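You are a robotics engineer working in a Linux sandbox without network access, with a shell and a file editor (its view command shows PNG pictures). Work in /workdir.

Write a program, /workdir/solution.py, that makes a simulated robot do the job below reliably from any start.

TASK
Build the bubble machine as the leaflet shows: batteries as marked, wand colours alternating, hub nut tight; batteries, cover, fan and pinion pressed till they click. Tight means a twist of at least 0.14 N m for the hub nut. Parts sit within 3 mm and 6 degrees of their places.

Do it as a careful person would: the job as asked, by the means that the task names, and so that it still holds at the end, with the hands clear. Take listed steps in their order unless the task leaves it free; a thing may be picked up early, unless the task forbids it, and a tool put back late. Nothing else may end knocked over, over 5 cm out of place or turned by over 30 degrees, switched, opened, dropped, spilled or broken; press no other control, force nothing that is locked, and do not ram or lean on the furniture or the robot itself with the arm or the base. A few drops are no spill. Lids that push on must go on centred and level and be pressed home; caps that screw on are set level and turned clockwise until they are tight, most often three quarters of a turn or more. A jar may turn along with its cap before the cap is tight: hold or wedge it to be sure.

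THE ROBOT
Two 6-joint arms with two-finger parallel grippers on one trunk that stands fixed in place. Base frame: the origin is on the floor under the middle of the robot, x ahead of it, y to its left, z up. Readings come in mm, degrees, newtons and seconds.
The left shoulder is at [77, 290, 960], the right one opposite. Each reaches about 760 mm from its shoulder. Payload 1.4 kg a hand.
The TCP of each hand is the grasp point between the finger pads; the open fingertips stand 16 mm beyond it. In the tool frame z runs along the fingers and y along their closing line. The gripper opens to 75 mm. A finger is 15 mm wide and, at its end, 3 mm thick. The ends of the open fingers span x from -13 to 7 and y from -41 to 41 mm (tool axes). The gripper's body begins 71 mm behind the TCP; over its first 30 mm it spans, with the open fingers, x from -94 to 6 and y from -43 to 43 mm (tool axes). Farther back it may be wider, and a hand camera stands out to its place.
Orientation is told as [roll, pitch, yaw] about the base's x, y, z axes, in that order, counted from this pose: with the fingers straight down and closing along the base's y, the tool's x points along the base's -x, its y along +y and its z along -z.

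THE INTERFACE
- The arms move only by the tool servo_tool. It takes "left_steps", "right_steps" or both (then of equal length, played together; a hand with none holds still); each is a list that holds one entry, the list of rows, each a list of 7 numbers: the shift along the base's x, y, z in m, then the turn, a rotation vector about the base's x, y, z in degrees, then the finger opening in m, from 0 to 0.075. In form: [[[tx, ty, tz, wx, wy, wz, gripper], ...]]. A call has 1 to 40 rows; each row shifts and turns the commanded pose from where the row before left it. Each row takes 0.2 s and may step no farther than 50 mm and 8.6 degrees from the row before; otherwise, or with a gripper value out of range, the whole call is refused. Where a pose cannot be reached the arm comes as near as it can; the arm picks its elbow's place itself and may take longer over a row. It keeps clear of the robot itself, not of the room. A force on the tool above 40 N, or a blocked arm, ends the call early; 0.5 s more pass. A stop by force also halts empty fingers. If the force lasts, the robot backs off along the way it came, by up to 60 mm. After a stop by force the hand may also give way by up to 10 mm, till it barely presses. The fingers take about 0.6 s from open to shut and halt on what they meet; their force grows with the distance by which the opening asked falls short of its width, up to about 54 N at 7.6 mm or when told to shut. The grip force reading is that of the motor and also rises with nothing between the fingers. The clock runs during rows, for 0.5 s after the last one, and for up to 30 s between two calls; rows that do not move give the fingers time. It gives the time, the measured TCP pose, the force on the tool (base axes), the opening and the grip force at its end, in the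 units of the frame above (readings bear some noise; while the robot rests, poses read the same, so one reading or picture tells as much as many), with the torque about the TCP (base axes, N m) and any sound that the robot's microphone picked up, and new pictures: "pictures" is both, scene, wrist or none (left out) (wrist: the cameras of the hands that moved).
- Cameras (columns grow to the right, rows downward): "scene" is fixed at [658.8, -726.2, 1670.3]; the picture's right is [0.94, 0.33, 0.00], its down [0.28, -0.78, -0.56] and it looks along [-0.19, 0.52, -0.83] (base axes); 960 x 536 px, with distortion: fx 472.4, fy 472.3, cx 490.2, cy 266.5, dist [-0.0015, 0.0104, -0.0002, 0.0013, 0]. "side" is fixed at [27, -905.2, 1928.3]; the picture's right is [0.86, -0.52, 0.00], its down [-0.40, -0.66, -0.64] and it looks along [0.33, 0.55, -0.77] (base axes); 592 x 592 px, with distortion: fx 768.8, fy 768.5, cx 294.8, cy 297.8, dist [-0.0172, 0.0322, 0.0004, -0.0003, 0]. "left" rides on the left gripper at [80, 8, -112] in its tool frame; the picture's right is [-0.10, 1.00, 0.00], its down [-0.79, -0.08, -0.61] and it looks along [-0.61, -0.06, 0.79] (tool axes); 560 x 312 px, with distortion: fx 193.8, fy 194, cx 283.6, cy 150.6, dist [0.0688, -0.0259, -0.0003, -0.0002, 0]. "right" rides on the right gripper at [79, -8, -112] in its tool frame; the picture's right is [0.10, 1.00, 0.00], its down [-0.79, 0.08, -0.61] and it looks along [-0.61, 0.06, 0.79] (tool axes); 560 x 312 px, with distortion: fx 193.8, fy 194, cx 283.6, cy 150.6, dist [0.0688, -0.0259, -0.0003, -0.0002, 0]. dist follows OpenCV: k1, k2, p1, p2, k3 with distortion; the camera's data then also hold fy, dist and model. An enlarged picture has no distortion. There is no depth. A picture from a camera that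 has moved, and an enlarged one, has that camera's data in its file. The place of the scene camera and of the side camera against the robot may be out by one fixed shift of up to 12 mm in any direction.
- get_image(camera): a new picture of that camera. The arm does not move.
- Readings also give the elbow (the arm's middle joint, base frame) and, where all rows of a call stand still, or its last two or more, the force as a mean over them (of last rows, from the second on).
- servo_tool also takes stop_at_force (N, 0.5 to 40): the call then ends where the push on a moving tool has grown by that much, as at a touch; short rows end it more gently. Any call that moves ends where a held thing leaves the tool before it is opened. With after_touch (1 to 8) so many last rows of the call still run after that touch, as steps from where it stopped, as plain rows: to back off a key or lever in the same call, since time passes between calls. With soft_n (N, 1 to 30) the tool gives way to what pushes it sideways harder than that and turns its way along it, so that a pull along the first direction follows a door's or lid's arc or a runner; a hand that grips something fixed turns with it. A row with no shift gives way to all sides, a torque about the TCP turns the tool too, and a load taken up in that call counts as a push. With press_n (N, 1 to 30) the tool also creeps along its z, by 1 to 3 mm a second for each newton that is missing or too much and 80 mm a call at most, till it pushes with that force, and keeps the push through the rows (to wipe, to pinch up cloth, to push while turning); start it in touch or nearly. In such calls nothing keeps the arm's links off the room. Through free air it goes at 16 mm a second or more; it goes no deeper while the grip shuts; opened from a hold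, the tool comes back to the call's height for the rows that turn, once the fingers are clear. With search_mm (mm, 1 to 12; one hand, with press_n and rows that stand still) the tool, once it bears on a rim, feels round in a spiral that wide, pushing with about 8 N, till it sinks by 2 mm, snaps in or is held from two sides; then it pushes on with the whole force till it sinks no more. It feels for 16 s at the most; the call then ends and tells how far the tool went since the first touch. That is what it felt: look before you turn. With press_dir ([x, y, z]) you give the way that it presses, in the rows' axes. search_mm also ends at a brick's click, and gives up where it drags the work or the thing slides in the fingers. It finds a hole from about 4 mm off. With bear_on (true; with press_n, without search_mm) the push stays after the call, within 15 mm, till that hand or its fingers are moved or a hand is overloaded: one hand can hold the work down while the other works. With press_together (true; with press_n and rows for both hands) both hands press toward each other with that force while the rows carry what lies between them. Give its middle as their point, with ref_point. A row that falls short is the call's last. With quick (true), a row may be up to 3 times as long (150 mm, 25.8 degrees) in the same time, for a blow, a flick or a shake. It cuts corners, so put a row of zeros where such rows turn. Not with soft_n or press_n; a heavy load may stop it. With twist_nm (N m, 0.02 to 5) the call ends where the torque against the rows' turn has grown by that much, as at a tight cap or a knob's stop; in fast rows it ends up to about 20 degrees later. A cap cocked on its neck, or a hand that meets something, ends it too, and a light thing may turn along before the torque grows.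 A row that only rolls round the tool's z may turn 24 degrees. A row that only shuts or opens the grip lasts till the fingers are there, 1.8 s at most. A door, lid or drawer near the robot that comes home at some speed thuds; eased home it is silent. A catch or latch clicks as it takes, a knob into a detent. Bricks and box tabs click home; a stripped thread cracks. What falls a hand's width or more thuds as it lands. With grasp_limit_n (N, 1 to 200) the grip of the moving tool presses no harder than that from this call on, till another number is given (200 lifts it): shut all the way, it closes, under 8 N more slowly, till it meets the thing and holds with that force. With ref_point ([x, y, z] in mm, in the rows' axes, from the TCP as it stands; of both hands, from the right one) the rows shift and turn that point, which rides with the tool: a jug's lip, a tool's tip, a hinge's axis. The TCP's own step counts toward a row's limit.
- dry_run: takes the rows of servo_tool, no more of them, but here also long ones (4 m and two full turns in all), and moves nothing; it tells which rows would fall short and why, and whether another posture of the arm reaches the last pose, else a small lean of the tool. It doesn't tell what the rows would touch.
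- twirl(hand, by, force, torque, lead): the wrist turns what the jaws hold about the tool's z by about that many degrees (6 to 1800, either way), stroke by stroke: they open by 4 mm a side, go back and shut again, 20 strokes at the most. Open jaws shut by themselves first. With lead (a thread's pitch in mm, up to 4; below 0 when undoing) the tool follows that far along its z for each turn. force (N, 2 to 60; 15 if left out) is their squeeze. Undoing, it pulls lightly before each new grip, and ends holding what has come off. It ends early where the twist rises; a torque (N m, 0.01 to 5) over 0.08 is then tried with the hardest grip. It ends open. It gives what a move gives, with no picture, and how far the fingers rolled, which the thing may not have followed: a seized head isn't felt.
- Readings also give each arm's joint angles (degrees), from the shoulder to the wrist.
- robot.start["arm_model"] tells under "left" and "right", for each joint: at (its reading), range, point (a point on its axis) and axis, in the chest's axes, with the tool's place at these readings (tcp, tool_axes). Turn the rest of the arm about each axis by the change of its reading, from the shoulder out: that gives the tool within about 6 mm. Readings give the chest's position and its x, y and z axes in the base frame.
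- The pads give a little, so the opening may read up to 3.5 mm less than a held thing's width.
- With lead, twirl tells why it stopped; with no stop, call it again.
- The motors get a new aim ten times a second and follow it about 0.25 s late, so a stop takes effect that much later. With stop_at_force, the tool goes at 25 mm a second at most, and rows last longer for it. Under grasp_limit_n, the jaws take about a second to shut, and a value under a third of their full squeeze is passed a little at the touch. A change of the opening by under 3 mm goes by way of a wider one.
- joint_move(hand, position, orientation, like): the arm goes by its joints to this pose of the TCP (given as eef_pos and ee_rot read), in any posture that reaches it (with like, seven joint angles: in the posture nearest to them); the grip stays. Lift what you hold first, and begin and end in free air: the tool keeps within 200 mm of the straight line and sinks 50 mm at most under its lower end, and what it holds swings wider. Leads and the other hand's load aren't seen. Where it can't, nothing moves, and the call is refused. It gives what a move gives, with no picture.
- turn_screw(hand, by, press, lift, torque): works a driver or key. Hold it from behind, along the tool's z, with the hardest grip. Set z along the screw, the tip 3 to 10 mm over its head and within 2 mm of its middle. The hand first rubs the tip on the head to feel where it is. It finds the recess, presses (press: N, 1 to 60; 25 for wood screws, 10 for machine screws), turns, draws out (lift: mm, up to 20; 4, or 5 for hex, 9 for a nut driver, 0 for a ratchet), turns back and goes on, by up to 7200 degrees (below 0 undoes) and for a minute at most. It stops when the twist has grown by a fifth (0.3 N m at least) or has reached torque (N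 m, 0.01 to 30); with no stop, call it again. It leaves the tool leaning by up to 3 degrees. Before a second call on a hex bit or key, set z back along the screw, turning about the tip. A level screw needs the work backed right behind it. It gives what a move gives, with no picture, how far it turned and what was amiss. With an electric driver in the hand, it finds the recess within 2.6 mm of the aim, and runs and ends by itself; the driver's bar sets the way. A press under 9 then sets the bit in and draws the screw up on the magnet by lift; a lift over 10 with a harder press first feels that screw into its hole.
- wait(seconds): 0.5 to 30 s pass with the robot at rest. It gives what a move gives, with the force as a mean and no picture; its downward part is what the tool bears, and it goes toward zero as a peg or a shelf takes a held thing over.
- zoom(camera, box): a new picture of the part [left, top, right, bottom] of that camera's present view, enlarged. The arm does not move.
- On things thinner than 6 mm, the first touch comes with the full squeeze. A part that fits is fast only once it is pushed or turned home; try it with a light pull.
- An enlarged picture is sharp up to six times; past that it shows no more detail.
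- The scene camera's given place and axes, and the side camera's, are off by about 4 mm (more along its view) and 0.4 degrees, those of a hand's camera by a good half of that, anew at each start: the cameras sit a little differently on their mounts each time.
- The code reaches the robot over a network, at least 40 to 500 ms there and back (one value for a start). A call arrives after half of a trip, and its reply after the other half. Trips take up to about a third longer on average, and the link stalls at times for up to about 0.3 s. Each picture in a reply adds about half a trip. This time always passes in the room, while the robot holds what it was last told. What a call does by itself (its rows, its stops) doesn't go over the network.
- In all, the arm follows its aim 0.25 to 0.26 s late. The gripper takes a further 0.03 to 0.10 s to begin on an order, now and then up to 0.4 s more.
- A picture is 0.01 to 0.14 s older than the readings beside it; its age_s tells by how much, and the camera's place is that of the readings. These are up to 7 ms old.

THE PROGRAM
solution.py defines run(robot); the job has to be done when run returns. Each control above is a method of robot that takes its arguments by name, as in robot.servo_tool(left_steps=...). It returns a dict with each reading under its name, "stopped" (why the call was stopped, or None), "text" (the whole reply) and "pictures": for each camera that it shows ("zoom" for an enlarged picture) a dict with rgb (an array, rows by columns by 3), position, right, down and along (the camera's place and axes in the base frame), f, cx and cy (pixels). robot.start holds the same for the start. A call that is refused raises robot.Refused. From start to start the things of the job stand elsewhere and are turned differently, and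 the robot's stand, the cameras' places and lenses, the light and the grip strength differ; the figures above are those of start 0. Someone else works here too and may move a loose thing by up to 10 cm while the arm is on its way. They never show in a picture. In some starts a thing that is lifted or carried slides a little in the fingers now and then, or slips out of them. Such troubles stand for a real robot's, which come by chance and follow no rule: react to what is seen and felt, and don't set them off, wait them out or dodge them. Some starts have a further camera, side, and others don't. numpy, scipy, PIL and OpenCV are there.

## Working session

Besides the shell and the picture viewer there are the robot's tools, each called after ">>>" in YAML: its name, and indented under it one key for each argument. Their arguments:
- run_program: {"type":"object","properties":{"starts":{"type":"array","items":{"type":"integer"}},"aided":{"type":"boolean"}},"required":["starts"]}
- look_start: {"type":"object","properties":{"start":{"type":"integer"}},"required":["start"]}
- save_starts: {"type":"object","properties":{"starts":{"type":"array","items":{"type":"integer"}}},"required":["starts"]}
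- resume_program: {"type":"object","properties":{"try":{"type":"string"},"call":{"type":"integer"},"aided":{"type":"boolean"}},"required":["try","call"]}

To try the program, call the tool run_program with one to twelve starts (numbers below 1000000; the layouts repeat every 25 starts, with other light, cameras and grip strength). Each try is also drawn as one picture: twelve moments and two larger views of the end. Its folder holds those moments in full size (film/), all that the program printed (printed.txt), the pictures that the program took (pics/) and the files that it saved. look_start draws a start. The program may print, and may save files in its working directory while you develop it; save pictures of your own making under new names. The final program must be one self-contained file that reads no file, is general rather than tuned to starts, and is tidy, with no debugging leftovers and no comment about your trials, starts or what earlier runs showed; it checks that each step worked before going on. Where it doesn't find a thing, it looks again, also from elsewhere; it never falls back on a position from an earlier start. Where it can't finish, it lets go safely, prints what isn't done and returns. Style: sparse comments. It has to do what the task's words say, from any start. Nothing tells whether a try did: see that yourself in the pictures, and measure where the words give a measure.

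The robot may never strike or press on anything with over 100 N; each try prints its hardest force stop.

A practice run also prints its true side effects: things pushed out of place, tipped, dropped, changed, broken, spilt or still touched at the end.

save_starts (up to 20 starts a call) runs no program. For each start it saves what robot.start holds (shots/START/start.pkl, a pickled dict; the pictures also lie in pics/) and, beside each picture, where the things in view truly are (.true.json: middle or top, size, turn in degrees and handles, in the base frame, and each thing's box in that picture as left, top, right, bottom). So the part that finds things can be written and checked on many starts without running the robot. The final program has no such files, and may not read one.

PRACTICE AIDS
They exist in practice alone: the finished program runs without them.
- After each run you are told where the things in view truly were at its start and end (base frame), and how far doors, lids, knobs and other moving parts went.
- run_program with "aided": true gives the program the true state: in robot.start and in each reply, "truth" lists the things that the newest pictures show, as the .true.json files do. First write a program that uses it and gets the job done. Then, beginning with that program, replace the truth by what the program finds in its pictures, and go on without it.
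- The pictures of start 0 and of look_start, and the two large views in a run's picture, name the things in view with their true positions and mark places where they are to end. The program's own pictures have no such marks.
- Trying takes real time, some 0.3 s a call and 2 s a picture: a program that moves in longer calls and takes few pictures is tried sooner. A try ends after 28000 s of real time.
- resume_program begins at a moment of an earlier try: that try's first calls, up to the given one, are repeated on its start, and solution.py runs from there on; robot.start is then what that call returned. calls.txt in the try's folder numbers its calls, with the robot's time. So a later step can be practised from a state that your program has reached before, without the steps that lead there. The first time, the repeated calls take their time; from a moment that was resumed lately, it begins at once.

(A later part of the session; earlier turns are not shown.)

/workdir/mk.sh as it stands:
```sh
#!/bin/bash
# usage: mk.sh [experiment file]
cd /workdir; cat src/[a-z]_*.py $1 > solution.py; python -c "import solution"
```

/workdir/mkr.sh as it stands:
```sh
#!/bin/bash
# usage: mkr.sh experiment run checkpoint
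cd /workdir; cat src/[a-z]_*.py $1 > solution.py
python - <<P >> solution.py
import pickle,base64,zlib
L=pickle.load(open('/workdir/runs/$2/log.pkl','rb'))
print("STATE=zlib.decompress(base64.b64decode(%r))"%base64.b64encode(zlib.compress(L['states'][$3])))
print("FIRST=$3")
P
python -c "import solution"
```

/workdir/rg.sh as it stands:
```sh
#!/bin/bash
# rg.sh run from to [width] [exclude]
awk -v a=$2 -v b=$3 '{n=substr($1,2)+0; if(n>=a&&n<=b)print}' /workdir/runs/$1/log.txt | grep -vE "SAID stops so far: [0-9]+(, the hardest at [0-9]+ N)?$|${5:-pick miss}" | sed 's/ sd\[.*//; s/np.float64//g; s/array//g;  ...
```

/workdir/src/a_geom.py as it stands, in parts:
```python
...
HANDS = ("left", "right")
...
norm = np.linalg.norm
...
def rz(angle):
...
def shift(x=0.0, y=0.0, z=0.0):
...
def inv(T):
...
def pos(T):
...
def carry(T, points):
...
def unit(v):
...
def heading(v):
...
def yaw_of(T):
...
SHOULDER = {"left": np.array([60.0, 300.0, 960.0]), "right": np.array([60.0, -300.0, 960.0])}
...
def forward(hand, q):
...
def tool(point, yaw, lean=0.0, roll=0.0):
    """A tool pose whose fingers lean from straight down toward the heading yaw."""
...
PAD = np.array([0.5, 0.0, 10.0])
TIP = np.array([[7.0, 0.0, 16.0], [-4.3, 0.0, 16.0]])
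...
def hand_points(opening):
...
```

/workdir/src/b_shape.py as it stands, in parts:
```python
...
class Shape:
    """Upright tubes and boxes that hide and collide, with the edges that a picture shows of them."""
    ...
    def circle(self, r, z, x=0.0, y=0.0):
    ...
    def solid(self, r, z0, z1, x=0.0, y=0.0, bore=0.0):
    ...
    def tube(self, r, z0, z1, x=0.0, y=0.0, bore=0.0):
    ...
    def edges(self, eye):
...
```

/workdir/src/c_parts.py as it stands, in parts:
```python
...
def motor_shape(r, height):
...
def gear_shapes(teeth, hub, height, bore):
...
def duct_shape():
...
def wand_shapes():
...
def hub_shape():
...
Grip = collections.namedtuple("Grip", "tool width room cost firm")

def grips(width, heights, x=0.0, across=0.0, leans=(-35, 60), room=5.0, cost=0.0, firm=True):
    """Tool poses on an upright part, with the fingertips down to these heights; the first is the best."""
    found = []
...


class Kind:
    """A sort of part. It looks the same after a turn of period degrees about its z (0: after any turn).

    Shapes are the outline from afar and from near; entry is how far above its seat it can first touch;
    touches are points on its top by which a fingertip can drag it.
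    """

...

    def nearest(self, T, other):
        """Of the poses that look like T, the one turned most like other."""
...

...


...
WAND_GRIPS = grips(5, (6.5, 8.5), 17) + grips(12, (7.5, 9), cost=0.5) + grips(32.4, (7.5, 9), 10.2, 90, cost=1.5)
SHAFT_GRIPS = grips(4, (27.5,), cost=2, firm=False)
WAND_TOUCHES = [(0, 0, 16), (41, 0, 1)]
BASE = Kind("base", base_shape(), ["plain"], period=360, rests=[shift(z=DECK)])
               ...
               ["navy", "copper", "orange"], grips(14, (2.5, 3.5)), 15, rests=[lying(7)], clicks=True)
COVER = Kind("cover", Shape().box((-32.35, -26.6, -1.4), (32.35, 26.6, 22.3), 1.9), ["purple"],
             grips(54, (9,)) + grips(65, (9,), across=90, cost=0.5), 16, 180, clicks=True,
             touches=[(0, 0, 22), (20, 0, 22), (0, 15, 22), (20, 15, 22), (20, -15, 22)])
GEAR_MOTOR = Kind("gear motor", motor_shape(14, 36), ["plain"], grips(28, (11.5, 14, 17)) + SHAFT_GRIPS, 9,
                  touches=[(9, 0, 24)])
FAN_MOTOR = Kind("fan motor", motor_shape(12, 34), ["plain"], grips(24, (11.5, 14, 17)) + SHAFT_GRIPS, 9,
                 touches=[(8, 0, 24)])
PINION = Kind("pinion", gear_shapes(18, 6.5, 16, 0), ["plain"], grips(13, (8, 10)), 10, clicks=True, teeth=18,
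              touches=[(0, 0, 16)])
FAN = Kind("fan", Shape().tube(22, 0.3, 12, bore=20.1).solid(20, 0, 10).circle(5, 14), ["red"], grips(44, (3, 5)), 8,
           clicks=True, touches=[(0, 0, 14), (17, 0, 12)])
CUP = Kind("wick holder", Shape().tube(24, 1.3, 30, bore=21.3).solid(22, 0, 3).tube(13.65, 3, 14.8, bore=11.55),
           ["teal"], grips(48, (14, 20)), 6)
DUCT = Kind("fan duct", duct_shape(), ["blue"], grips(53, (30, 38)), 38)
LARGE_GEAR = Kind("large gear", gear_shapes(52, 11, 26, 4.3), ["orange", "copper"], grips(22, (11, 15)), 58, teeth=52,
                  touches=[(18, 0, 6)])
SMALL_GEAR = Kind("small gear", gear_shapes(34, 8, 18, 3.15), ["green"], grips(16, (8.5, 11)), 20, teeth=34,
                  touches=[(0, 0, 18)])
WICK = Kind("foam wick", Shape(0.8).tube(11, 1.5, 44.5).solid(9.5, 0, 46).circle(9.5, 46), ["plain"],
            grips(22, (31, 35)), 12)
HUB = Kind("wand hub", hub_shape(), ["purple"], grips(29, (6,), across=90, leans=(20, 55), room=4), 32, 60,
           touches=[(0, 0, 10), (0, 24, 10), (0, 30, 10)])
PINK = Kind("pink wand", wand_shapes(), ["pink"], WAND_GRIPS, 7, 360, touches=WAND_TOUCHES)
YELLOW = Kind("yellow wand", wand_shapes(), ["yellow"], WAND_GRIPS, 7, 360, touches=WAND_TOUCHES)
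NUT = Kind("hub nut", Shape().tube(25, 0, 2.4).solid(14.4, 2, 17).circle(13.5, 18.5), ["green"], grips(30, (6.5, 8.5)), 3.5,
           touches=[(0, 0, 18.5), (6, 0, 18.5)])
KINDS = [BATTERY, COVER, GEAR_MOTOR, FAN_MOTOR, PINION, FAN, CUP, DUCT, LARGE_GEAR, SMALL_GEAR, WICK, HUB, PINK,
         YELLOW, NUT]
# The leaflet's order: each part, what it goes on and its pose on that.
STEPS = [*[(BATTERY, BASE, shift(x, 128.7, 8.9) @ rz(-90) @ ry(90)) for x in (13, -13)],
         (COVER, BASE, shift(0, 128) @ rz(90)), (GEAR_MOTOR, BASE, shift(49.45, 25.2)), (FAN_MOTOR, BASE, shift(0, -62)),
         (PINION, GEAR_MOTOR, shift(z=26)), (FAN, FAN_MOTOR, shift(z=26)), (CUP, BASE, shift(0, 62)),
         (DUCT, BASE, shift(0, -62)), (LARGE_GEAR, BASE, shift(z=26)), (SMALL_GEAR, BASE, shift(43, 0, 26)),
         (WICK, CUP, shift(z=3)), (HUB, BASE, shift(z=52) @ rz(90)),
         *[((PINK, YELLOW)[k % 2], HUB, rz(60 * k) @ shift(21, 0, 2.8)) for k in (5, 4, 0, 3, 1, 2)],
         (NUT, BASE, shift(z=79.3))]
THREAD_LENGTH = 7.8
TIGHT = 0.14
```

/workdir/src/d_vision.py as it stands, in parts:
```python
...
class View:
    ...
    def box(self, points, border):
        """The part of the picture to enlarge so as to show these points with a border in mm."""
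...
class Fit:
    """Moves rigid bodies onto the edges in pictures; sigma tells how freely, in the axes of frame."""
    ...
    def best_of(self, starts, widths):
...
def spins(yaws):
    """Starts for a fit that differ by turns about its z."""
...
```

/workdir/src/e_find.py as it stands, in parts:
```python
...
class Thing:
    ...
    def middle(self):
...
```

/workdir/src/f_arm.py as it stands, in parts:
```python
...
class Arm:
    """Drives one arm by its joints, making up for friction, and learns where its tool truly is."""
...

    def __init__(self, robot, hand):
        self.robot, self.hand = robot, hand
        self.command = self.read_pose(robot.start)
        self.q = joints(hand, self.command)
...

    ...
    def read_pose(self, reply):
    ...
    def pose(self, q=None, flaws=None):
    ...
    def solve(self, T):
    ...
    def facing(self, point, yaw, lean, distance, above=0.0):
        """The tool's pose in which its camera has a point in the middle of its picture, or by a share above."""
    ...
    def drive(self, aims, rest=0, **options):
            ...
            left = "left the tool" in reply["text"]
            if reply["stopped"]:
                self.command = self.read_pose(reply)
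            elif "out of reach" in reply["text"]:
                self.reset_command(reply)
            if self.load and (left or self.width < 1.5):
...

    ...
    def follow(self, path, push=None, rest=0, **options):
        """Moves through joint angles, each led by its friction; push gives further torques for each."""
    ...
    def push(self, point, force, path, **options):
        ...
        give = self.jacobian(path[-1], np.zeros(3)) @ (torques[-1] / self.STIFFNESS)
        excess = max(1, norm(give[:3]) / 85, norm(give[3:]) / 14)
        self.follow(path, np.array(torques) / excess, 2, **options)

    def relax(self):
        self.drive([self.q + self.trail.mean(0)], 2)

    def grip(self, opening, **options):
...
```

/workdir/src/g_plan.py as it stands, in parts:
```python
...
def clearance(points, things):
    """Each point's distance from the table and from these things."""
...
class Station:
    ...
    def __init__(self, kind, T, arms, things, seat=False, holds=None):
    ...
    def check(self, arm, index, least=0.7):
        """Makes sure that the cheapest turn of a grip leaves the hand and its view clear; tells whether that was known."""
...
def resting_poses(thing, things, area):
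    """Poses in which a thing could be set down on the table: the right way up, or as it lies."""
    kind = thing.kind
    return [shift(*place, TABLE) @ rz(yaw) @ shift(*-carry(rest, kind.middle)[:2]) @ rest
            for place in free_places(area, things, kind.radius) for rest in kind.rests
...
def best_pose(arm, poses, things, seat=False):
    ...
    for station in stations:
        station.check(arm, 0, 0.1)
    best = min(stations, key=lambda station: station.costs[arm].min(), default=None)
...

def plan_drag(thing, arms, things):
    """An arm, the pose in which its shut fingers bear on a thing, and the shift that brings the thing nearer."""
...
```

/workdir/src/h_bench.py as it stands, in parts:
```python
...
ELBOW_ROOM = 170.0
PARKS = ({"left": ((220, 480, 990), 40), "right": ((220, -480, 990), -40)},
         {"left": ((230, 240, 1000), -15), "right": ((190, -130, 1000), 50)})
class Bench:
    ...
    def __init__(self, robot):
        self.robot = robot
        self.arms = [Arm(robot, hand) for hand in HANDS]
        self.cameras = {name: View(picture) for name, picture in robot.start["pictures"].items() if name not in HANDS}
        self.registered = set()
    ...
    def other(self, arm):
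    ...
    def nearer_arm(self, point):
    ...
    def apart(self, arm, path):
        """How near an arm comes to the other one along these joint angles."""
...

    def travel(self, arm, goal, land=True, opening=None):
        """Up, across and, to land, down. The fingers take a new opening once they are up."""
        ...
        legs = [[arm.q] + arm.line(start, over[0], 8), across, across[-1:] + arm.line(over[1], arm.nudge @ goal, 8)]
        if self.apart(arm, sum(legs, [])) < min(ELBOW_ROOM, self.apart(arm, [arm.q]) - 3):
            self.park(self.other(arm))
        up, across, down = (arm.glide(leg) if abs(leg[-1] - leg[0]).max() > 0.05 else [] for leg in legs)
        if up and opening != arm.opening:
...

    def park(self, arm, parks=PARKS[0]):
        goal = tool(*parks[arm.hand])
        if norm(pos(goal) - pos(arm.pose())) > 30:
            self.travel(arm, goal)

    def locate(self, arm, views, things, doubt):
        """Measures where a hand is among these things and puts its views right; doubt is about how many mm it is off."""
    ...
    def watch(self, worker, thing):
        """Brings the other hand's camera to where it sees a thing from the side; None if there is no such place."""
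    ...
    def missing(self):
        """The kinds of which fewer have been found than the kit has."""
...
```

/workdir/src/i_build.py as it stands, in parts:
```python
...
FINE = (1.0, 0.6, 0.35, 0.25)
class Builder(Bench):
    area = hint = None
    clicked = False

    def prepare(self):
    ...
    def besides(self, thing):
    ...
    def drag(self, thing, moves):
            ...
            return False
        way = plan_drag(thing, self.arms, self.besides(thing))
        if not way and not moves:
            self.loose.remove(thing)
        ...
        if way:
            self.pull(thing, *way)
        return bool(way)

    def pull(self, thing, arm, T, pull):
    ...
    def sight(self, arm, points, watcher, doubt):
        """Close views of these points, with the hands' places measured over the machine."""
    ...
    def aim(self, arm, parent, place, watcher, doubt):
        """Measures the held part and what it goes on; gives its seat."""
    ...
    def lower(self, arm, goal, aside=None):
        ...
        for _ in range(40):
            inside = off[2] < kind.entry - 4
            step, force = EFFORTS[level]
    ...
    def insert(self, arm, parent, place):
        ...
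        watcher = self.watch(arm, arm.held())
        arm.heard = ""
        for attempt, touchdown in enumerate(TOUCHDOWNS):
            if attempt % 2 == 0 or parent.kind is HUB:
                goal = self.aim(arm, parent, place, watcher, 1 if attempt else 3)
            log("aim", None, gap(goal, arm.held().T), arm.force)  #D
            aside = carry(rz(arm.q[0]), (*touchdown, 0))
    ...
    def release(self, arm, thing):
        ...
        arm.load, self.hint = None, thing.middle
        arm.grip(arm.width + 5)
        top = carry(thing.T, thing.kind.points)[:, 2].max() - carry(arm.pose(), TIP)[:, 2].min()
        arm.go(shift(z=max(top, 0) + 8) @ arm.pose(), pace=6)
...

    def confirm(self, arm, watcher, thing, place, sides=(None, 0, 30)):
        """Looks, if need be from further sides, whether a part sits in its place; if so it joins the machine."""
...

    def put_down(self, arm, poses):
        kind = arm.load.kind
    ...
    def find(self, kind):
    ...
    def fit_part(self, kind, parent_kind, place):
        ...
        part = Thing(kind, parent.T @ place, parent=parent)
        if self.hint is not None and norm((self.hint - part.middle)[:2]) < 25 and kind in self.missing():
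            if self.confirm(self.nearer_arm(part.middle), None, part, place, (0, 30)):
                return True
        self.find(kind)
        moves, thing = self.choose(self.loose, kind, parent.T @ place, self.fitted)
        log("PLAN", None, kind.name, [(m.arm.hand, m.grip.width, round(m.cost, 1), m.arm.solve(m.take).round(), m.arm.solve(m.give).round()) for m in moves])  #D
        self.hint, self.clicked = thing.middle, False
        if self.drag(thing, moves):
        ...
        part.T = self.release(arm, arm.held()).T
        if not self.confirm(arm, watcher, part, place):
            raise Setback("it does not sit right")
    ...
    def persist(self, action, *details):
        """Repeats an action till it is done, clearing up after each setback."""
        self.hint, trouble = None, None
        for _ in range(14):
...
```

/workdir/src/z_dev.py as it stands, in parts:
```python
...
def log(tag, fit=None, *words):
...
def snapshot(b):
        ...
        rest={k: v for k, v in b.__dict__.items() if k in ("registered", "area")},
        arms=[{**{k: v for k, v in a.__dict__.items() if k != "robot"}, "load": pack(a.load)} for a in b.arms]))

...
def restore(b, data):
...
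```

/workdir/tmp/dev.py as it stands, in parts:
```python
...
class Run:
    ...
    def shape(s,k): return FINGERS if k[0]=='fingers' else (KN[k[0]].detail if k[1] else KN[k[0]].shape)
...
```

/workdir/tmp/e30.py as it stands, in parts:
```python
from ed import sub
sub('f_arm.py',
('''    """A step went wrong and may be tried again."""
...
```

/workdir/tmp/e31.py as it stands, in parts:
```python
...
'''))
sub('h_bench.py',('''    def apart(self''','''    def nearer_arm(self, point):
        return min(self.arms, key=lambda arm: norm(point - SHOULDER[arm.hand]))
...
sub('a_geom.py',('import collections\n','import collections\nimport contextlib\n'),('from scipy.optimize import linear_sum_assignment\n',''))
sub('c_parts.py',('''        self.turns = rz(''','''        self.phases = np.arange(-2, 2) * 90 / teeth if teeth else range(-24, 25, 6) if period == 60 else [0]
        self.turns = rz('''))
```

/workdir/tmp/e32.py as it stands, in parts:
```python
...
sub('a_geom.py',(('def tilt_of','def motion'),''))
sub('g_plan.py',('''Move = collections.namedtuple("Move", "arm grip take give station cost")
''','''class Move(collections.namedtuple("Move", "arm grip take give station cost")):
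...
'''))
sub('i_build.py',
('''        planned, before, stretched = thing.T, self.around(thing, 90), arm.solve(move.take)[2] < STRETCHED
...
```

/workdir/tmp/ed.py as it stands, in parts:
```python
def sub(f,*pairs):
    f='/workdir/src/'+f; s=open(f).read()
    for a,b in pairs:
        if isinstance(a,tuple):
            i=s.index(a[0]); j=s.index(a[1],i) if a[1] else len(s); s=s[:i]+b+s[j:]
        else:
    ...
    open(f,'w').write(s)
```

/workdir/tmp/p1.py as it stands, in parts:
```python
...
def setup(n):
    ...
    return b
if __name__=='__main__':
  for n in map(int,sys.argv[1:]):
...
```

```bash
cd /workdir/tmp && cat > f1.py <<'E'
from ed import sub
sub('f_arm.py',
("""    def __init__(self, robot, hand):
        self.robot, self.hand = robot, hand
""","""    def __init__(self, robot, hand, both):
        self.robot, self.hand, self.both = robot, hand, both
"""),
("""            if reply["stopped"]:
                self.command = self.read_pose(reply)
            elif""","""            if reply["stopped"]:
                for arm in self.both:
                    arm.command = arm.read_pose(reply)
            elif"""),
("""        excess = max(1, norm(give[:3]) / 85, norm(give[3:]) / 14)
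        self.follow(path, np.array(torques) / excess, 2, **options)
""","""        excess = max(1, norm(give[:3]) / 85, norm(give[3:]) / 14)
        # The robot takes an aim that runs far ahead within one call for a blocked arm.
        if norm(give[:3]) / excess > 45 + norm(pos(self.command) - pos(forward(self.hand, self.motors))):
            self.follow(path[:1], np.array(torques) / excess / 2, 2)
        self.follow(path, np.array(torques) / excess, 2, **options)
"""))
sub('z_dev.py',('if k != "robot"}','if k not in ("robot", "both")}'))
sub('h_bench.py',
("""        self.arms = [Arm(robot, hand) for hand in HANDS]
""","""        self.arms = []
        self.arms += [Arm(robot, hand, self.arms) for hand in HANDS]
"""),
("land=True, opening=None):","land=True, opening=None, right_of_way=True):"),
("""        if self.apart(arm, sum(legs, [])) < min(ELBOW_ROOM, self.apart(arm, [arm.q]) - 3):
            self.park(self.other(arm))
""","""        if right_of_way and self.apart(arm, sum(legs, [])) < min(ELBOW_ROOM, self.apart(arm, [arm.q]) - 3):
            self.park(self.other(arm), right_of_way=False)
"""),
("""    def park(self, arm, parks=PARKS[0]):""","""    def park(self, arm, parks=PARKS[0], right_of_way=True):"""),
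("""            self.travel(arm, goal)

    def locate(""","""            self.travel(arm, goal, right_of_way=right_of_way)

    def locate("""))
sub('g_plan.py',("station.check(arm, 0, 0.1)","station.check(arm, 0, -1.2)"))
sub('c_parts.py',
("shift(x, 128.7, 8.9)","shift(x, 128.3, 8.9)"),
("shift(0, 128) @ rz(90)","shift(0, 128, 0.4) @ rz(90)"),
("(WICK, CUP, shift(z=3))","(WICK, CUP, shift(z=3.8))"),
("shift(z=79.3))]\nTHREAD_LENGTH = 7.8","shift(z=79.9))]\nTHREAD_LENGTH = 7.5"),
("grips(30, (6.5, 8.5)), 3.5,","grips(30, (6.5, 8.5)), 3,"))
sub('i_build.py',
("inside = off[2] < kind.entry - 4","inside = off[2] < min(kind.entry - 4, 8 if kind.clicks else np.inf)"),
("""            if attempt % 2 == 0 or parent.kind is HUB:
                goal = self.aim(arm, parent, place, watcher, 1 if attempt else 3)
""","""            goal = self.aim(arm, parent, place, watcher, 1 if attempt else 3)
"""),
("""        arm.grip(arm.width + 5)
        top =""","""        arm.grip(arm.width + next((wider for wider in (14, 9) if clearance(
            carry(arm.pose(), hand_points(arm.width + wider)), self.besides(thing)).min() > 2.5), 5))
        top ="""),
(("""        kind = thing.kind
        for side in sides:""","""    def put_down("""),'''        kind, stray = thing.kind, None
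        for side in sides:
            if side is not None:
                yaw = heading(thing.middle - SHOULDER[arm.hand]) + side * np.sign(SHOULDER[arm.hand][1])
                self.travel(arm, arm.facing(thing.middle, yaw, 18, 200), opening=75.0)
                watcher = self.watch(arm, thing)
            try:
                views = self.sight(arm, carry(thing.T, kind.points), watcher, 1 if side is None else 3)
            except Setback:
                continue
            seat = kind.nearest(thing.parent.T @ place, thing.T)
            level, free = (Fit(views, [(kind.detail, seat)], seat, sigma, [each.body for each in self.fitted])
                           for sigma in ([1, 1, 0, 0, 0, 3 + max(kind.phases)], [4, 4, 4, 6, 6, 20]))
            level.best_of(spins(kind.phases), (1.5, *FINE))
            free.best_of([level.d + (0, 0, z, 0, 0, 0) for z in (0, 4, 8)], (2.5, 1.5, *FINE))
            log("free", free)  #D
            log("RESULT", level, kind.name, level.d + free.d * (0, 0, 1, 1, 1, 0))  #D
            best = level if level.score > 0.75 * free.score else free
            placed = best.score > 0.25 and norm(best.d[:3]) < 2.5 and norm(best.d[3:5]) < 4.5
            if placed and (self.clicked or not kind.clicks):
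                thing.T = seat @ rz(level.d[5] * (len(kind.phases) > 1))
                self.fitted.append(thing)
                return True
            if free.score > 0.35:
                stray = Thing(kind, free.placed()[0][1])
        if stray:
            self.loose.append(stray)
        return False

'''))
E
python f1.py; cd ..; ./mk.sh; cat src/d_vision.py | sed -n 95,229p
```

```text
            points, tangents = points[keep], tangents[keep]
    return points, tangents


def trace(view, points, tangents):
    pixels = view.project(points)
    along = unit(view.project(points + 0.2 * tangents) - pixels)
    return pixels, np.c_[-along[:, 1], along[:, 0]]


def nearest_edges(tensor, pixels, normals, width):
    """For each pixel, the offset along its normal to the likeliest edge and how clear that edge is."""
    reach = int(np.clip(2.2 * width.max() + 1.5, 3, 30))
    steps = np.arange(-reach, reach + 1)
    at = (pixels[:, None] + steps[:, None] * normals[:, None]).astype(np.float32)
    along = (normals[:, None, ::-1] * [1, -1]).astype(np.float32)
    profile = sum(cv2.remap(tensor, at + k * along, None, cv2.INTER_LINEAR) for k in (-1, 0, 1)) / 3
    clear, strength = response(profile, normals[:, :1], normals[:, 1:])
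    before, here, after = strength[:, :-2], strength[:, 1:-1], strength[:, 2:]
    offset = steps[1:-1] + np.clip(0.5 * (after - before) / np.maximum(2 * here - before - after, 1e-6), -0.5, 0.5)
    clear = clear[:, 1:-1] * (here >= before) * (here > after)
    best = (clear * here ** 0.25 * np.exp(-0.5 * (offset / width[:, None]) ** 2)).argmax(1)
    rows = np.arange(len(pixels))
    return offset[rows, best], clear[rows, best]


class Fit:
    """Moves rigid bodies onto the edges in pictures; sigma tells how freely, in the axes of frame."""

    def __init__(self, views, bodies, frame, sigma, blockers=(), tensors=None):
        self.views, self.bodies, self.frame, self.blockers = views, bodies, frame, blockers
        self.tensors = tensors or [view.tensor() for view in views]
        self.prior = np.diag(1 / np.maximum(np.array(sigma, float), 1e-3) ** 2)
        self.d = np.zeros(6)
        self.information = self.prior
        self.score, self.count = 0.0, 0

    def change(self, d=None):
        return self.frame @ motion(self.d if d is None else d) @ inv(self.frame)

    def placed(self, d=None):
        change = self.change(d)
        return [(shape, change @ T) for shape, T in self.bodies]

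    def _slopes(self, view, points, pixels, normals):
        axes = self.frame[:3, :3].T
        pull = np.stack([((view.project(points + 0.05 * e) - pixels) * normals).sum(1) for e in np.eye(3)], 1) / 0.05
        lever = points - carry(self.frame, self.d[:3])
        return np.c_[pull @ axes.T, np.radians(np.cross(lever, pull) @ axes.T)]

    def _solve(self, slopes, offsets, weights):
        self.information = self.prior + slopes.T @ (slopes * weights[:, None])
        self.d = self.d + np.linalg.solve(self.information, slopes.T @ (offsets * weights) - self.prior @ self.d)

    def refine(self, widths=(2.0, 1.3, 0.8, 0.5, 0.35)):
        """Widths, in mm, narrow the band in which edges are looked for."""
        for width in widths:
            back = inv(self.change())
            outlines = [outline(view, self.placed(), self.blockers) for view in self.views]
            for _ in range(2):
                step, rows = self.change() @ back, []
                for view, tensor, (points, tangents) in zip(self.views, self.tensors, outlines):
                    if len(points) < 4:
                        continue
                    points = carry(step, points)
                    pixels, normals = trace(view, points, tangents @ step[:3, :3].T)
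                    scale = view.scale(points)
                    band = np.hypot(width * scale, 0.7)
                    offsets, clear = nearest_edges(tensor, pixels, normals, band)
                    match = clear * np.exp(-0.5 * (offsets / band) ** 2)
                    weights = match / (6 * (0.3 ** 2 + (0.15 * scale) ** 2))
                    rows.append(np.c_[self._slopes(view, points, pixels, normals), offsets, weights, match])
                if not rows:
                    self.score, self.count = 0.0, 0
                    return self
                rows = np.vstack(rows)
                self._solve(rows[:, :6], rows[:, 6], rows[:, 7])
                self.score, self.count = rows[:, 8].sum() / (len(rows) + 8), len(rows)
        return self

    def search(self, radius, starts=(np.zeros(6),), keep=3, cell=1.0, widths=(1.3, 0.8, 0.5, 0.35)):
        """Slides each start over radius pixels of the first view, on cells of that many pixels."""
        view = self.views[0]
        traces = []
        for d in starts:
            points, tangents = outline(view, self.placed(d), self.blockers, spacing=2.5 * cell, clip=False)
            pixels, normals = trace(view, points, tangents)
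            near = ((pixels > -0.3 * radius) & (pixels < view.size + 0.3 * radius)).all(1)
            thin = np.flatnonzero(near)[::1 + near.sum() // 350]
            if len(thin) > 8:
                traces.append((np.array(d, float), points[thin], pixels[thin], normals[thin]))
        if not traces:
            return self
        reach = int(radius / cell) + 1
        everywhere = np.vstack([t[2] for t in traces])
        corner = everywhere.min(0) - (reach + 2) * cell
        size = ((everywhere.max(0) - corner) / cell).astype(int) + reach + 4
        tensor = cv2.GaussianBlur(self.tensors[0] * (view.blind == 0)[..., None], (0, 0), 0.5 * cell)
        tensor = cv2.warpAffine(tensor, np.c_[np.eye(2) * cell, corner], tuple(int(n) for n in size),
                                flags=cv2.INTER_LINEAR | cv2.WARP_INVERSE_MAP)
        maps = [response(tensor, float(np.cos(a)), float(np.sin(a)))[0] for a in np.arange(12) * np.pi / 12]
        peaks = []
        for d, points, pixels, normals in traces:
            total = np.zeros((2 * reach + 1,) * 2, np.float32)
            bins = np.round(heading(normals) / 15).astype(int) % 12
            for k, (u, v) in zip(bins, np.round((pixels - corner) / cell).astype(int)):
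                total += maps[k][v - reach:v + reach + 1, u - reach:u + reach + 1]
            for _ in range(keep):
                _, top, _, at = cv2.minMaxLoc(total)
                peaks.append((top / len(bins), d, points, pixels + (np.array(at) - reach) * cell, normals))
                cv2.circle(total, at, 3, 0, -1)
        starts = []
        for _, self.d, points, goal, normals in sorted(peaks, key=lambda peak: -peak[0])[:keep]:
            home = carry(inv(self.change()), points)
            for _ in range(3):
                points = carry(self.change(), home)
                pixels = view.project(points)
                self._solve(self._slopes(view, points, pixels, normals), ((goal - pixels) * normals).sum(1),
                            np.full(len(points), 4 / (cell ** 2 * len(points))))
            starts.append(self.d)
        return self.best_of(starts, widths)

    def best_of(self, starts, widths):
        results = []
        for self.d in starts:
            self.refine(widths)
            unlikely = 0.002 * self.d @ self.prior @ self.d
            results.append((self.score - unlikely, self.score, self.count, self.d, self.information))
        _, self.score, self.count, self.d, self.information = max(results, key=lambda result: result[0])
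        return self


def spins(yaws):
    """Starts for a fit that differ by turns about its z."""
    return [np.r_[np.zeros(5), yaw] for yaw in yaws]
```

```bash
cd /workdir/tmp && cat > f2.py <<'E'
from ed import sub
sub('i_build.py',
("    clicked = False\n","    offered = clicked = False\n"),
("""        arm.heard = ""
        for attempt""","""        arm.heard, self.offered = "", True
        for attempt"""),
("sides=(None, 0, 30)):","sides, leeway=1.0):"),
("norm(best.d[:3]) < 2.5 and norm(best.d[3:5]) < 4.5","norm(best.d[:3]) < 2.5 * leeway and norm(best.d[3:5]) < 4.5 * leeway"),
("""        if self.hint is not None and norm((self.hint - part.middle)[:2]) < 25 and kind in self.missing():
            if self.confirm(self.nearer_arm(part.middle), None, part, place, (0, 30)):
                return True
""","""        leeway = 2 if kind is NUT else 1  # a nut that has caught the thread must not be pulled off
        if self.offered and kind in self.missing():
            if self.confirm(self.nearer_arm(part.middle), None, part, place, (0, 30), leeway):
                return True
"""),
("self.hint, self.clicked = thing.middle, False","self.hint, self.offered, self.clicked = thing.middle, False, False"),
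("if not self.confirm(arm, watcher, part, place):","if not self.confirm(arm, watcher, part, place, (None, 0, 30), leeway):"),
("self.hint, trouble = None, None","self.hint, self.offered, trouble = None, False, None"))
E
python f2.py; cd ..; ./mk.sh; cd tmp; cat > q6.py <<'E'
from p1 import *
for n in range(20):
    b=setup(n); out=[]
    for t in b.loose:
        r=min(norm((t.middle-SHOULDER[h])[:2]) for h in HANDS)
        if r>650: out.append(f'{t.kind.name} {r:.0f}')
    print(n,', '.join(out))
E
python q6.py; grep -h -A3 "DRAG" ../runs/0*/log.txt | grep -E "DRAG|touch|pulled" | grep -v cover | sed 's/  */ /g' | cut -c1-140 | grep -B2 pulled | grep -A2 DRAG | head -40
```

```text
0 pink wand 664
1 
2 small gear 678, yellow wand 706
3 
4 wand hub 654
5 wand hub 745
6 wand hub 659, yellow wand 682, hub nut 719
7 fan motor 663, hub nut 705
8 fan motor 697, large gear 675
9 wand hub 691, yellow wand 726
10 
11 
12 fan duct 695, yellow wand 691
13 foam wick 680, wand hub 689
14 
15 
16 fan 705
17 yellow wand 708, yellow wand 671
18 wand hub 730
19 cover 728, pinion 671
[65 85s] DRAG yellow wand [-31.16 76.62 53.83 -7.34 4.45 -60.18] [-74.52 66.69 0. ] [41.3 4.45 4.78]
[70 107s] touch [-0.69 -1.39 -2.44 -0.5 0.33 -0.19] [-1.46 0. 5.85]
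[71 114s] pulled [-72.49 56.01 2.07 -1.68 -0.67 -1.9 ] [ 4.73 -4.22 2.71]
[76 129s] DRAG yellow wand [-30.38 64.02 77.9 -15.79 4.67 -59.72] [-36.46 103.78 0. ] [41.19 4.98 4.68]
[82 152s] touch [-0.47 -1.54 -1.96 -0.5 -0.11 -0.17] [ 0.65 -0.52 5.34]
[83 159s] pulled [-38.75 89.1 -3.04 -1.66 -0.45 -2.61] [ 1.31 -2.92 2.84]
--
[698 1163s] DRAG yellow wand [-13.1 68.09 61.86 -3.06 -0.26 -0.01] [-107.29 24.26 0. ] [38.96 2.94 5.35]
[703 1177s] touch [-6. 0.85 -8.39 0.48 1.54 0.02] [-0.39 0.49 4.04]
[704 1184s] pulled [-108.14 24.14 -7.1 0.26 0.67 -0.12] [ 3.82 -0.59 1.66]
[65 98s] DRAG yellow wand [-31.14 76.55 54.06 -7.53 4.38 -60.2 ] [-74.52 66.69 0. ] [41.3 4.49 4.78]
[71 127s] touch [-1.25 0.27 -3.33 -0.05 0.28 0.01] [ 0.28 -0.98 5.32]
[72 133s] pulled [-74.12 57.27 0.99 -1.2 -0.64 -1.58] [ 4.83 -3.96 2.15]
[77 152s] DRAG yellow wand [-30.42 63.43 77.05 -11.36 4.43 -59.55] [-36.33 103.83 0. ] [39.99 4.54 4.3 ]
[83 180s] touch [-0.47 -2.07 -1.82 -0.39 -0.05 -0.2 ] [ 1.13 -0.71 4.87]
[84 187s] pulled [-39.76 86.02 -3.19 -2.12 0.08 -2.96] [ 1.72 -3.17 2.44]
--
[61 91s] DRAG yellow wand [10.81 64.73 69.53 -2.98 -1.38 0.95] [-108.45 -18.37 0. ] [37.74 -1.23 5.35]
[67 114s] touch [ 1.08 -1.06 -1.53 0.05 0.01 -0.11] [0.04 0.07 4.5 ]
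[68 120s] pulled [-106.11 -19.07 -1.27 0.12 -0.28 -0.18] [2.45 0.45 2.72]
[285 494s] DRAG fan [-9.73 74.69 48.72 -2.26 0.35 0.38] [-99.55 46.8 0. ] [ 2.74 -0.7 18.68]
[292 516s] touch [-2.48 0.55 -6.72 0.03 0.32 0.04] [ 0.87 -0.41 4.86]
[293 523s] pulled [-100.94 42.93 -7.76 -0.33 -0.06 -0.5 ] [ 2.36 -0.93 2.65]
--
[857 1334s] DRAG yellow wand [ 8.79 59.42 74.81 9.83 -2.1 -2.46] [-109.17 -13.46 0. ] [37.06 2.61 4.33]
[863 1351s] touch [ 1.12 -0.81 -0.31 -0.17 -0.24 -0. ] [0.23 0.09 5.44]
[864 1358s] pulled [-102.47 -13.89 0.49 -0.22 -1.24 0.01] [2.93 0.15 2.13]
--
[1059 1270s] DRAG wand hub [-4.91 76.68 46.86 1.58 3.87 5. ] [-91.52 61.02 0. ] [ 1.64 -2.1 14.7 ]
[1066 1288s] touch [-1.89 -0.19 -3.58 -0.03 0.25 -0.01] [0.98 0.18 5.57]
[1067 1294s] pulled [-92.2 56.16 -2.56 -0.2 -0.13 -0.74] [ 2.95 -0.55 3.12]
[1345 1631s] DRAG yellow wand [ -9.31 75.98 61.59 -22.2 0.03 67.57] [-107.53 23.19 0. ] [ 2.29 4.16 20.18]
[1352 1655s] touch [-0.49 1.39 -2.07 0.44 -0.19 0.3 ] [ 1.82 -0.77 4.21]
[1353 1662s] pulled [-107.77 23.33 -1.71 0.2 -0.32 0.3 ] [ 2.38 -0.82 2.66]
```

```bash
cd /workdir && cat > exp/e10.py <<'E'
def experiment(robot):
    b=Builder(robot); restore(b,STATE)
    arm=b.arms[0]; shut=hand_points(0)
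    for spin,lean,back,force in ((0,56,18,5),(0,50,10,5),(-65,56,10,5),(65,56,10,5)):
        b.find(COVER)
        thing=next(t for t in b.loose if t.kind is COVER); b.hint=thing.middle
        out=unit((thing.middle-SHOULDER['left'])*(1,1,0))
        point=carry(thing.T,(0,0,22))-back*out
        T = tool(point, heading(point - SHOULDER[arm.hand]), lean) @ rz(spin)
        tips = carry(T, shut[shut[:, 2] > 15.9])
        T = shift(*point - tips[tips[:, 2] < tips[:, 2].min() + 0.5].mean(0)) @ T
        print(spin,lean,thing.middle.round(),round(yaw_of(thing.T)-heading(out)),arm.solve(T).round())
        try: b.pull(thing,arm,T,-40*out)
        except Setback as e: print(e)
    b.find(COVER); thing=next(t for t in b.loose if t.kind is COVER); print(thing.middle.round())
E
./mkr.sh exp/e10.py 021_start19 125
```

```text
(no output)
```

>>> resume_program:
  try: "021_start19"
  call: 125

```text
start 19: the program ran to its end; ended at 379 s after 57 calls; force stops 0; side effects: none; picture: runs/022_start19/film.png
truly, at the start (base frame, mm): fan motor middle [477.0, 302.0, 757.0], turned -7.0 degrees; gear motor middle [628.0, -243.0, 758.0], turned 145.0 degrees; fan duct middle [408.0, 338.0, 765.0], turned -164.0 degrees; small gear middle [326.0, 10.0, 749.0], turned 4.0 degrees; large gear middle [470.0, 127.0, 753.0], turned 134.0 degrees; wick holder middle [459.0, -498.0, 755.0], turned -130.0 degrees; foam wick middle [526.0, -425.0, 763.0], turned 164.0 degrees; wand hub middle [552.0, -648.0, 745.0], turned -16.0 degrees; yellow bubble wand middle [448.0, -379.0, 748.0], turned -167.0 degrees; pink bubble wand middle [395.0, -248.0, 748.0], turned -45.0 degrees; yellow bubble wand middle [348.0, -385.0, 748.0], turned -11.0 degrees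; pink bubble wand middle [329.0, -618.0, 748.0], turned -76.0 degrees; yellow bubble wand middle [369.0, -148.0, 748.0], turned -48.0 degrees; pink bubble wand middle [638.0, -396.0, 748.0], turned 59.0 degrees; battery middle [379.0, 127.0, 747.0], turned -90.0 degrees; battery middle [390.0, 54.0, 747.0], turned -92.0 degrees
truly, at the end (base frame, mm): fan motor middle [477.0, 302.0, 757.0], turned -7.0 degrees; gear motor middle [628.0, -243.0, 758.0], turned 145.0 degrees; fan duct middle [408.0, 338.0, 765.0], turned -164.0 degrees; small gear middle [326.0, 10.0, 749.0], turned 4.0 degrees; large gear middle [470.0, 127.0, 753.0], turned 134.0 degrees; wick holder middle [459.0, -498.0, 755.0], turned -130.0 degrees; foam wick middle [526.0, -425.0, 763.0], turned 164.0 degrees; wand hub middle [552.0, -648.0, 745.0], turned -16.0 degrees; yellow bubble wand middle [448.0, -379.0, 748.0], turned -167.0 degrees; pink bubble wand middle [395.0, -248.0, 748.0], turned -45.0 degrees; yellow bubble wand middle [348.0, -385.0, 748.0], turned -11.0 degrees; pink bubble wand middle [329.0, -618.0, 748.0], turned -76.0 degrees; yellow bubble wand middle [369.0, -148.0, 748.0], turned -48.0 degrees; pink bubble wand middle [638.0, -396.0, 748.0], turned 59.0 degrees; battery cover middle [760.0, 94.0, 751.0], turned 74.0 degrees; pinion middle [693.0, 76.0, 748.0], turned -80.0 degrees
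0 56 [755. 105. 750.] 90 [-15.  83.  30.  11.  -3.   1.]
0 50 [754. 106. 753.] 90 [-15.  89. -10.  52.  -3.   1.]
-65 56 [754. 105. 752.] 90 [-11.  83.  36.   7.  -6.  63.]
65 56 [754. 106. 752.] 90 [-20.  83.  36.   6.   1. -62.]
[754. 105. 752.]
calls 182 sim 377 wall 103 cpu 4
```

```bash
cd /workdir && ./rg.sh 022_start19 125 200 150 'locate'; ls runs/022_start19/film | head -20
```

```text
130 DRAG cover [-15.4 83.3 29.8 10.5 -2.9 1.3 ] [-38.5 10.8 0. ] [0.0 14.8 26.71]
133 measure cover #0 0.87 n180 d[-1.4 2.9 -2.1 0.8 1.0 0.02]
138 touch [0.7 -0.6 -3.2 -0.4 -0.7 -0.1] [2.6 -1.1 4.65]
139 pulled [-46.0 13.7 -24.4 0.2 1.5 0. ] [4.5 -1.9 0.95]
144 DRAG cover [-15.4 89.1 -10.3 52.3 -2.7 0.8] [-38.5 10.7 0. ] [-0.0 6.3 26.33]
146 measure cover #2 0.88 n184 d[-1.1 2.7 -3.7 0.8 0.9 0.22]
150 touch [-42.8 10.0 -24.8 1.0 4.4 -0.2] [-3.6 0.8 4.51]
151 pulled [-74.9 19.1 -25.6 0.6 2.8 -0.2] [4.2 -1.7 2.41]
156 DRAG cover [-11. 82.7 35.8 6.5 -6.4 63.2] [-38.5 10.8 0. ] [4.0 7.4 25.82]
158 measure cover #5 0.88 n184 d[-0.8 2.8 -4.4 0.8 0.8 0.3 ]
163 touch [-1.7 -0.0 -4.0 0.2 0.9 0.1] [-1.1 -0.0 4.41]
164 pulled [-48.6 12.4 -24.6 1.0 3.4 -0.0] [3.1 -1.4 1.16]
169 DRAG cover [-19.8 82.6 36.1 6.0 0.7 -61.6] [-38.5 10.7 0. ] [-4.1 7.4 25.8 ]
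171 measure cover #7 0.87 n183 d[-0.8 2.5 -4.3 0.7 0.8 0.26]
176 touch [0.0 -1.8 -2.9 -0.5 -0.2 -0.1] [-0.5 -0.6 6.27]
177 pulled [-47.2 12.3 -22.8 0.0 2.4 -0.0] [2.9 -0.8 0.89]
00_0s.png
01_19s.png
02_47s.png
03_67s.png
04_92s.png
05_126s.png
06_158s.png
07_187s.png
08_231s.png
09_261s.png
10_330s.png
11_379s.png
```

```bash
cd /workdir/tmp && cat > top.py <<'E'
from p1 import *
def top(b,extra=(),c=(620,-100),k=1.6,size=640):
    im=np.full((size,size,3),255,np.uint8)
    P=lambda p:(int(size/2-(p[1]-c[1])*k),int(size/2-(p[0]-c[0])*k))
    for h in HANDS:
        for r in (690,720,750): cv2.circle(im,P(SHOULDER[h]),int(r*k),(200,200,255) if h=='left' else (200,255,200),1)
    for t in b.things:
        for p in carry(t.T,t.kind.shape.edges(carry(inv(t.T),t.middle+(5,5,900)))[0]): cv2.circle(im,P(p),0,(0,0,0),-1)
        cv2.putText(im,t.kind.name,P(t.middle),0,.4,(255,0,0))
    for pts in extra:
        for p in pts: cv2.circle(im,P(p),1,(0,0,255),-1)
    return im
if __name__=='__main__':
    ims=[]
    for n in map(int,sys.argv[1:]):
        b=setup(n); t=max(b.loose,key=lambda t:min(norm((t.middle-SHOULDER[h])[:2]) for h in HANDS))
        ims.append(top(b,[np.linspace(t.middle,SHOULDER[h],120) for h in HANDS],t.middle[:2]-(130,0),1.2,520))
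    mont(ims,2,520)
E
python top.py 6 7
```

```text
(no output)
```

View /workdir/tmp/m.png

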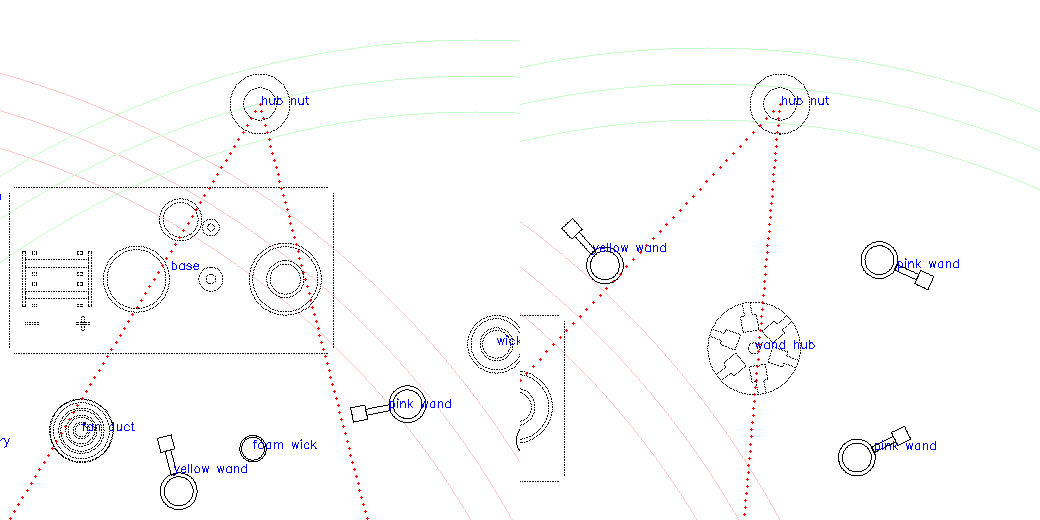

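```bash
cd /workdir/tmp && cat > f3.py <<'E'
from ed import sub
sub('c_parts.py',
(("def grips(","class Kind"),'''def grips(width, heights, x=0.0, across=0.0, leans=(-35, 60), room=5.0, cost=0.0, firm=True, short=0.0):
    """Tool poses on an upright part, with the fingertips down to these heights; the first is the best."""
    found = []
    leans = [*range(leans[0], 45, 5), *np.arange(45, leans[1] + 1, 2.5)]
    for height, yaw, lean in itertools.product(heights, (across, across + 180), leans):
        T = tool(carry(shift(x) @ rz(yaw), (-short, 0, 0)), yaw, lean) @ shift(*-PAD)
        T = shift(z=height - carry(T, TIP)[:, 2].min()) @ T
        found.append(Grip(T, width, room, cost + 0.25 * abs(height - heights[0]), firm))
    return found


def tip_grips(width, height, short=4.0, across=0.0):
    """Grips for a part that lies far off; they only serve to bring it nearer."""
    return grips(width, [height], across=across, leans=(40, 65), cost=4, firm=False, short=short)


'''),
("touches are points on its top by which a fingertip can drag it.","touches are points at which a fingertip can hook it (on a round part, x leads away from the robot)."),
("WAND_TOUCHES = [(0, 0, 16), (41, 0, 1)]","WAND_TOUCHES = [(41, 0, 1), (0, 0, 16)]"),
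(("COVER = Kind(","KINDS = ["),'''COVER = Kind("cover", Shape().box((-32.35, -26.6, -1.4), (32.35, 26.6, 22.3), 1.9), ["purple"],
             grips(54, [9]) + grips(65, [9], across=90, cost=0.5) + tip_grips(54, 14, 27) + tip_grips(65, 14, 22, 90),
             16, 180, clicks=True)
GEAR_MOTOR = Kind("gear motor", motor_shape(14, 36), ["plain"], grips(28, (11.5, 14, 17)) + SHAFT_GRIPS, 9)
FAN_MOTOR = Kind("fan motor", motor_shape(12, 34), ["plain"], grips(24, (11.5, 14, 17)) + SHAFT_GRIPS, 9)
PINION = Kind("pinion", gear_shapes(18, 6.5, 16, 0), ["plain"], grips(13, (8, 10)) + tip_grips(13, 10), 10, clicks=True,
              teeth=18)
FAN = Kind("fan", Shape().tube(22, 0.3, 12, bore=20.1).solid(20, 0, 10).circle(5, 14), ["red"],
           grips(44, (3, 5)) + tip_grips(44, 6), 8, clicks=True, touches=[(0, 0, 14), (-10, 0, 12)])
CUP = Kind("wick holder", Shape().tube(24, 1.3, 30, bore=21.3).solid(22, 0, 3).tube(13.65, 3, 14.8, bore=11.55),
           ["teal"], grips(48, (14, 20)) + tip_grips(48, 22), 6)
DUCT = Kind("fan duct", duct_shape(), ["blue"], grips(53, (30, 38)) + tip_grips(53, 40), 38)
LARGE_GEAR = Kind("large gear", gear_shapes(52, 11, 26, 4.3), ["orange", "copper"], grips(22, (11, 15)) + tip_grips(22, 18),
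                  58, teeth=52, touches=[(19, 0, 23)])
SMALL_GEAR = Kind("small gear", gear_shapes(34, 8, 18, 3.15), ["green"], grips(16, (8.5, 11)) + tip_grips(16, 11), 20,
                  teeth=34, touches=[(16, 0, 15)])
WICK = Kind("foam wick", Shape(0.8).tube(11, 1.5, 44.5).solid(9.5, 0, 46).circle(9.5, 46), ["plain"],
            grips(22, (31, 35)) + tip_grips(22, 36), 11)
HUB = Kind("wand hub", hub_shape(), ["purple"], grips(29, [6], across=90, leans=(20, 55), room=4), 32, 60,
           touches=[(0, 0, 10), (0, 24, 10), (0, 30, 10)])
PINK = Kind("pink wand", wand_shapes(), ["pink"], WAND_GRIPS, 7, 360, touches=WAND_TOUCHES)
YELLOW = Kind("yellow wand", wand_shapes(), ["yellow"], WAND_GRIPS, 7, 360, touches=WAND_TOUCHES)
NUT = Kind("hub nut", Shape().tube(25, 0, 2.4).solid(14.4, 2, 17).circle(13.5, 18.5), ["green"],
           grips(30, (6.5, 8.5)) + tip_grips(30, 11), 3, touches=[(22, 0, 16)])
'''))
E
python f3.py; grep -n "def hub_shape" -A8 ../src/c_parts.py; grep -h -A2 "DRAG wand hub" ../runs/021*/log.txt ../runs/01[5-9]*/log.txt | sed 's/  */ /g' | cut -c1-120 | grep DRAG;  grep -h -A8 "DRAG wand hub" ../runs/021*/log.txt | grep -E "touch|pulled"| sed 's/  */ /g' | cut -c1-120
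```

```text
52:def hub_shape():
53-    s = Shape().tube(38.5, 0, 10)
54-    half = [(37.8, 3.2), (27.6, 3.2), (27.6, 6.7), (14.5, 6.7)]
55-    for k in range(6):
56-        s.line(*carry(rz(60 * k), [(x, y, 10) for x, y in half] + [(x, -y, 10) for x, y in half[::-1]]))
57-        s.line(*carry(rz(60 * k), [(4.4, -2.55, 10), (4.4, 2.55, 10)]))
58-    return s
59-
60-
[1059 1270s] DRAG wand hub [-4.91 76.68 46.86 1.58 3.87 5. ] [-91.52 61.02 0. ] [ 1.64 -2.1 14.7 ]
[1066 1288s] touch [-1.89 -0.19 -3.58 -0.03 0.25 -0.01] [0.98 0.18 5.57]
[1067 1294s] pulled [-92.2 56.16 -2.56 -0.2 -0.13 -0.74] [ 2.95 -0.55 3.12]
```

```bash
cd /workdir/tmp && cat > f4.py <<'E'
from ed import sub
sub('c_parts.py',("touches=[(0, 0, 10), (0, 24, 10), (0, 30, 10)]","touches=[(0, 0, 10), (21, 0, 10)]"))
sub('g_plan.py',
(("def plan_drag(",""),'''def plan_drag(thing, arms, things, attempt=0):
    """An arm, the pose in which its shut fingers hook a thing, and the shift that brings the thing nearer."""
    kind, shut = thing.kind, hand_points(0)
    options = []
    for arm, (rank, touch) in itertools.product(arms, enumerate(kind.touches)):
        away = rz(heading(thing.middle - SHOULDER[arm.hand]) - yaw_of(thing.T))
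        for turned, lean, spin in itertools.product(kind.turns if kind.period else [away], range(20, 68, 3), (0, -65, 65, -90, 90)):
            point = carry(thing.T @ turned, touch)
            T = tool(point, heading(point - SHOULDER[arm.hand]), lean) @ rz(spin)
            tips = carry(T, shut[shut[:, 2] > 15.9])
            T = shift(*point - tips[tips[:, 2] < tips[:, 2].min() + 0.5].mean(0)) @ T
            spare = arm.spare(shift(z=10) @ T)
            if spare > 3:
                options.append((100 / spare + 3 * ((rank - attempt) % len(kind.touches)) + abs(spin) / 60, arm, T))
    for _, arm, T in sorted(options, key=lambda option: option[0]):
        points = carry(T, shut[shut[:, 2] < 0])
        if clearance(points, things).min() < 3 or clearance(points, [thing]).min() < 1:
            continue
        inward = heading(SHOULDER[arm.hand] - pos(T))
        points = np.vstack([points, carry(shift(z=12) @ thing.T, kind.points)])
        pulls = []
        for angle in range(-45, 46, 15) if kind.period else (-15, 0, 15):
            room = 12.0
            for length in range(10, 111, 10):
                pull = carry(rz(inward + angle), (length, 0, 0))
                room = min(room, clearance(points + pull, things).min())
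                if room > 1:
                    pulls.append((length * np.cos(np.radians(angle)) + 4 * room, pull))
        if pulls:
            return arm, T, max(pulls, key=lambda pull: pull[0])[1]
    return None
'''))
sub('i_build.py',
("        way = plan_drag(thing, self.arms, self.besides(thing))\n",
"""        way = plan_drag(thing, self.arms, self.besides(thing), sum(norm(place - thing.middle) < 12 for place in self.dragged))
"""),
("""        if way:
            self.pull(""","""        if way:
            self.dragged += (thing.middle,)
            self.pull("""),
("    offered = clicked = False\n","    offered = clicked = False\n    dragged = ()\n"))
E
python f4.py; python p1.py 6 7 19 5 2 8 12 13 16 18 9 17
```

```text
6 24s fetch pinion w13 10; drag hub nut J3=32 10; NODRAG hub nut [ 747. -122.]; gear motor:l39; fan motor:lr16; pinion:l21; fan:lr16; small gear:lr26; yellow:r19; pink:r20; yellow:r20; yellow:r17; NODRAG hub nut [ 747. -122.]; NONE hub nut
7 13s pink:rr18; drag hub nut J3=49 110
19 16s NODRAG cover [759. 96.]; cover:lr38; fan motor:lr13; fan duct:lr12
5 18s fan:lr13; drag hub J3=37 110
2 25s drag yellow J3=58 30; drag yellow J3=69 30; drag yellow J3=75 10; drag yellow J3=74 10; yellow:rr19; drag yellow J3=50 40; drag yellow J3=48 10; NODRAG yellow [617. -92.]; NONE yellow
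8 19s fetch fan motor w4 21; hub:r19; yellow:r21
12 10s fan duct:r17; drag yellow J3=68 110
13 11s fetch yellow w5 15
16 17s drag fan J3=62 110; fan:lr15; yellow:rr23
18 14s drag hub J3=46 110; pink:r17
9 10s drag hub J3=52 110; yellow:rl35
17 10s drag yellow J3=59 110; yellow:rr21; drag yellow J3=59 110
```

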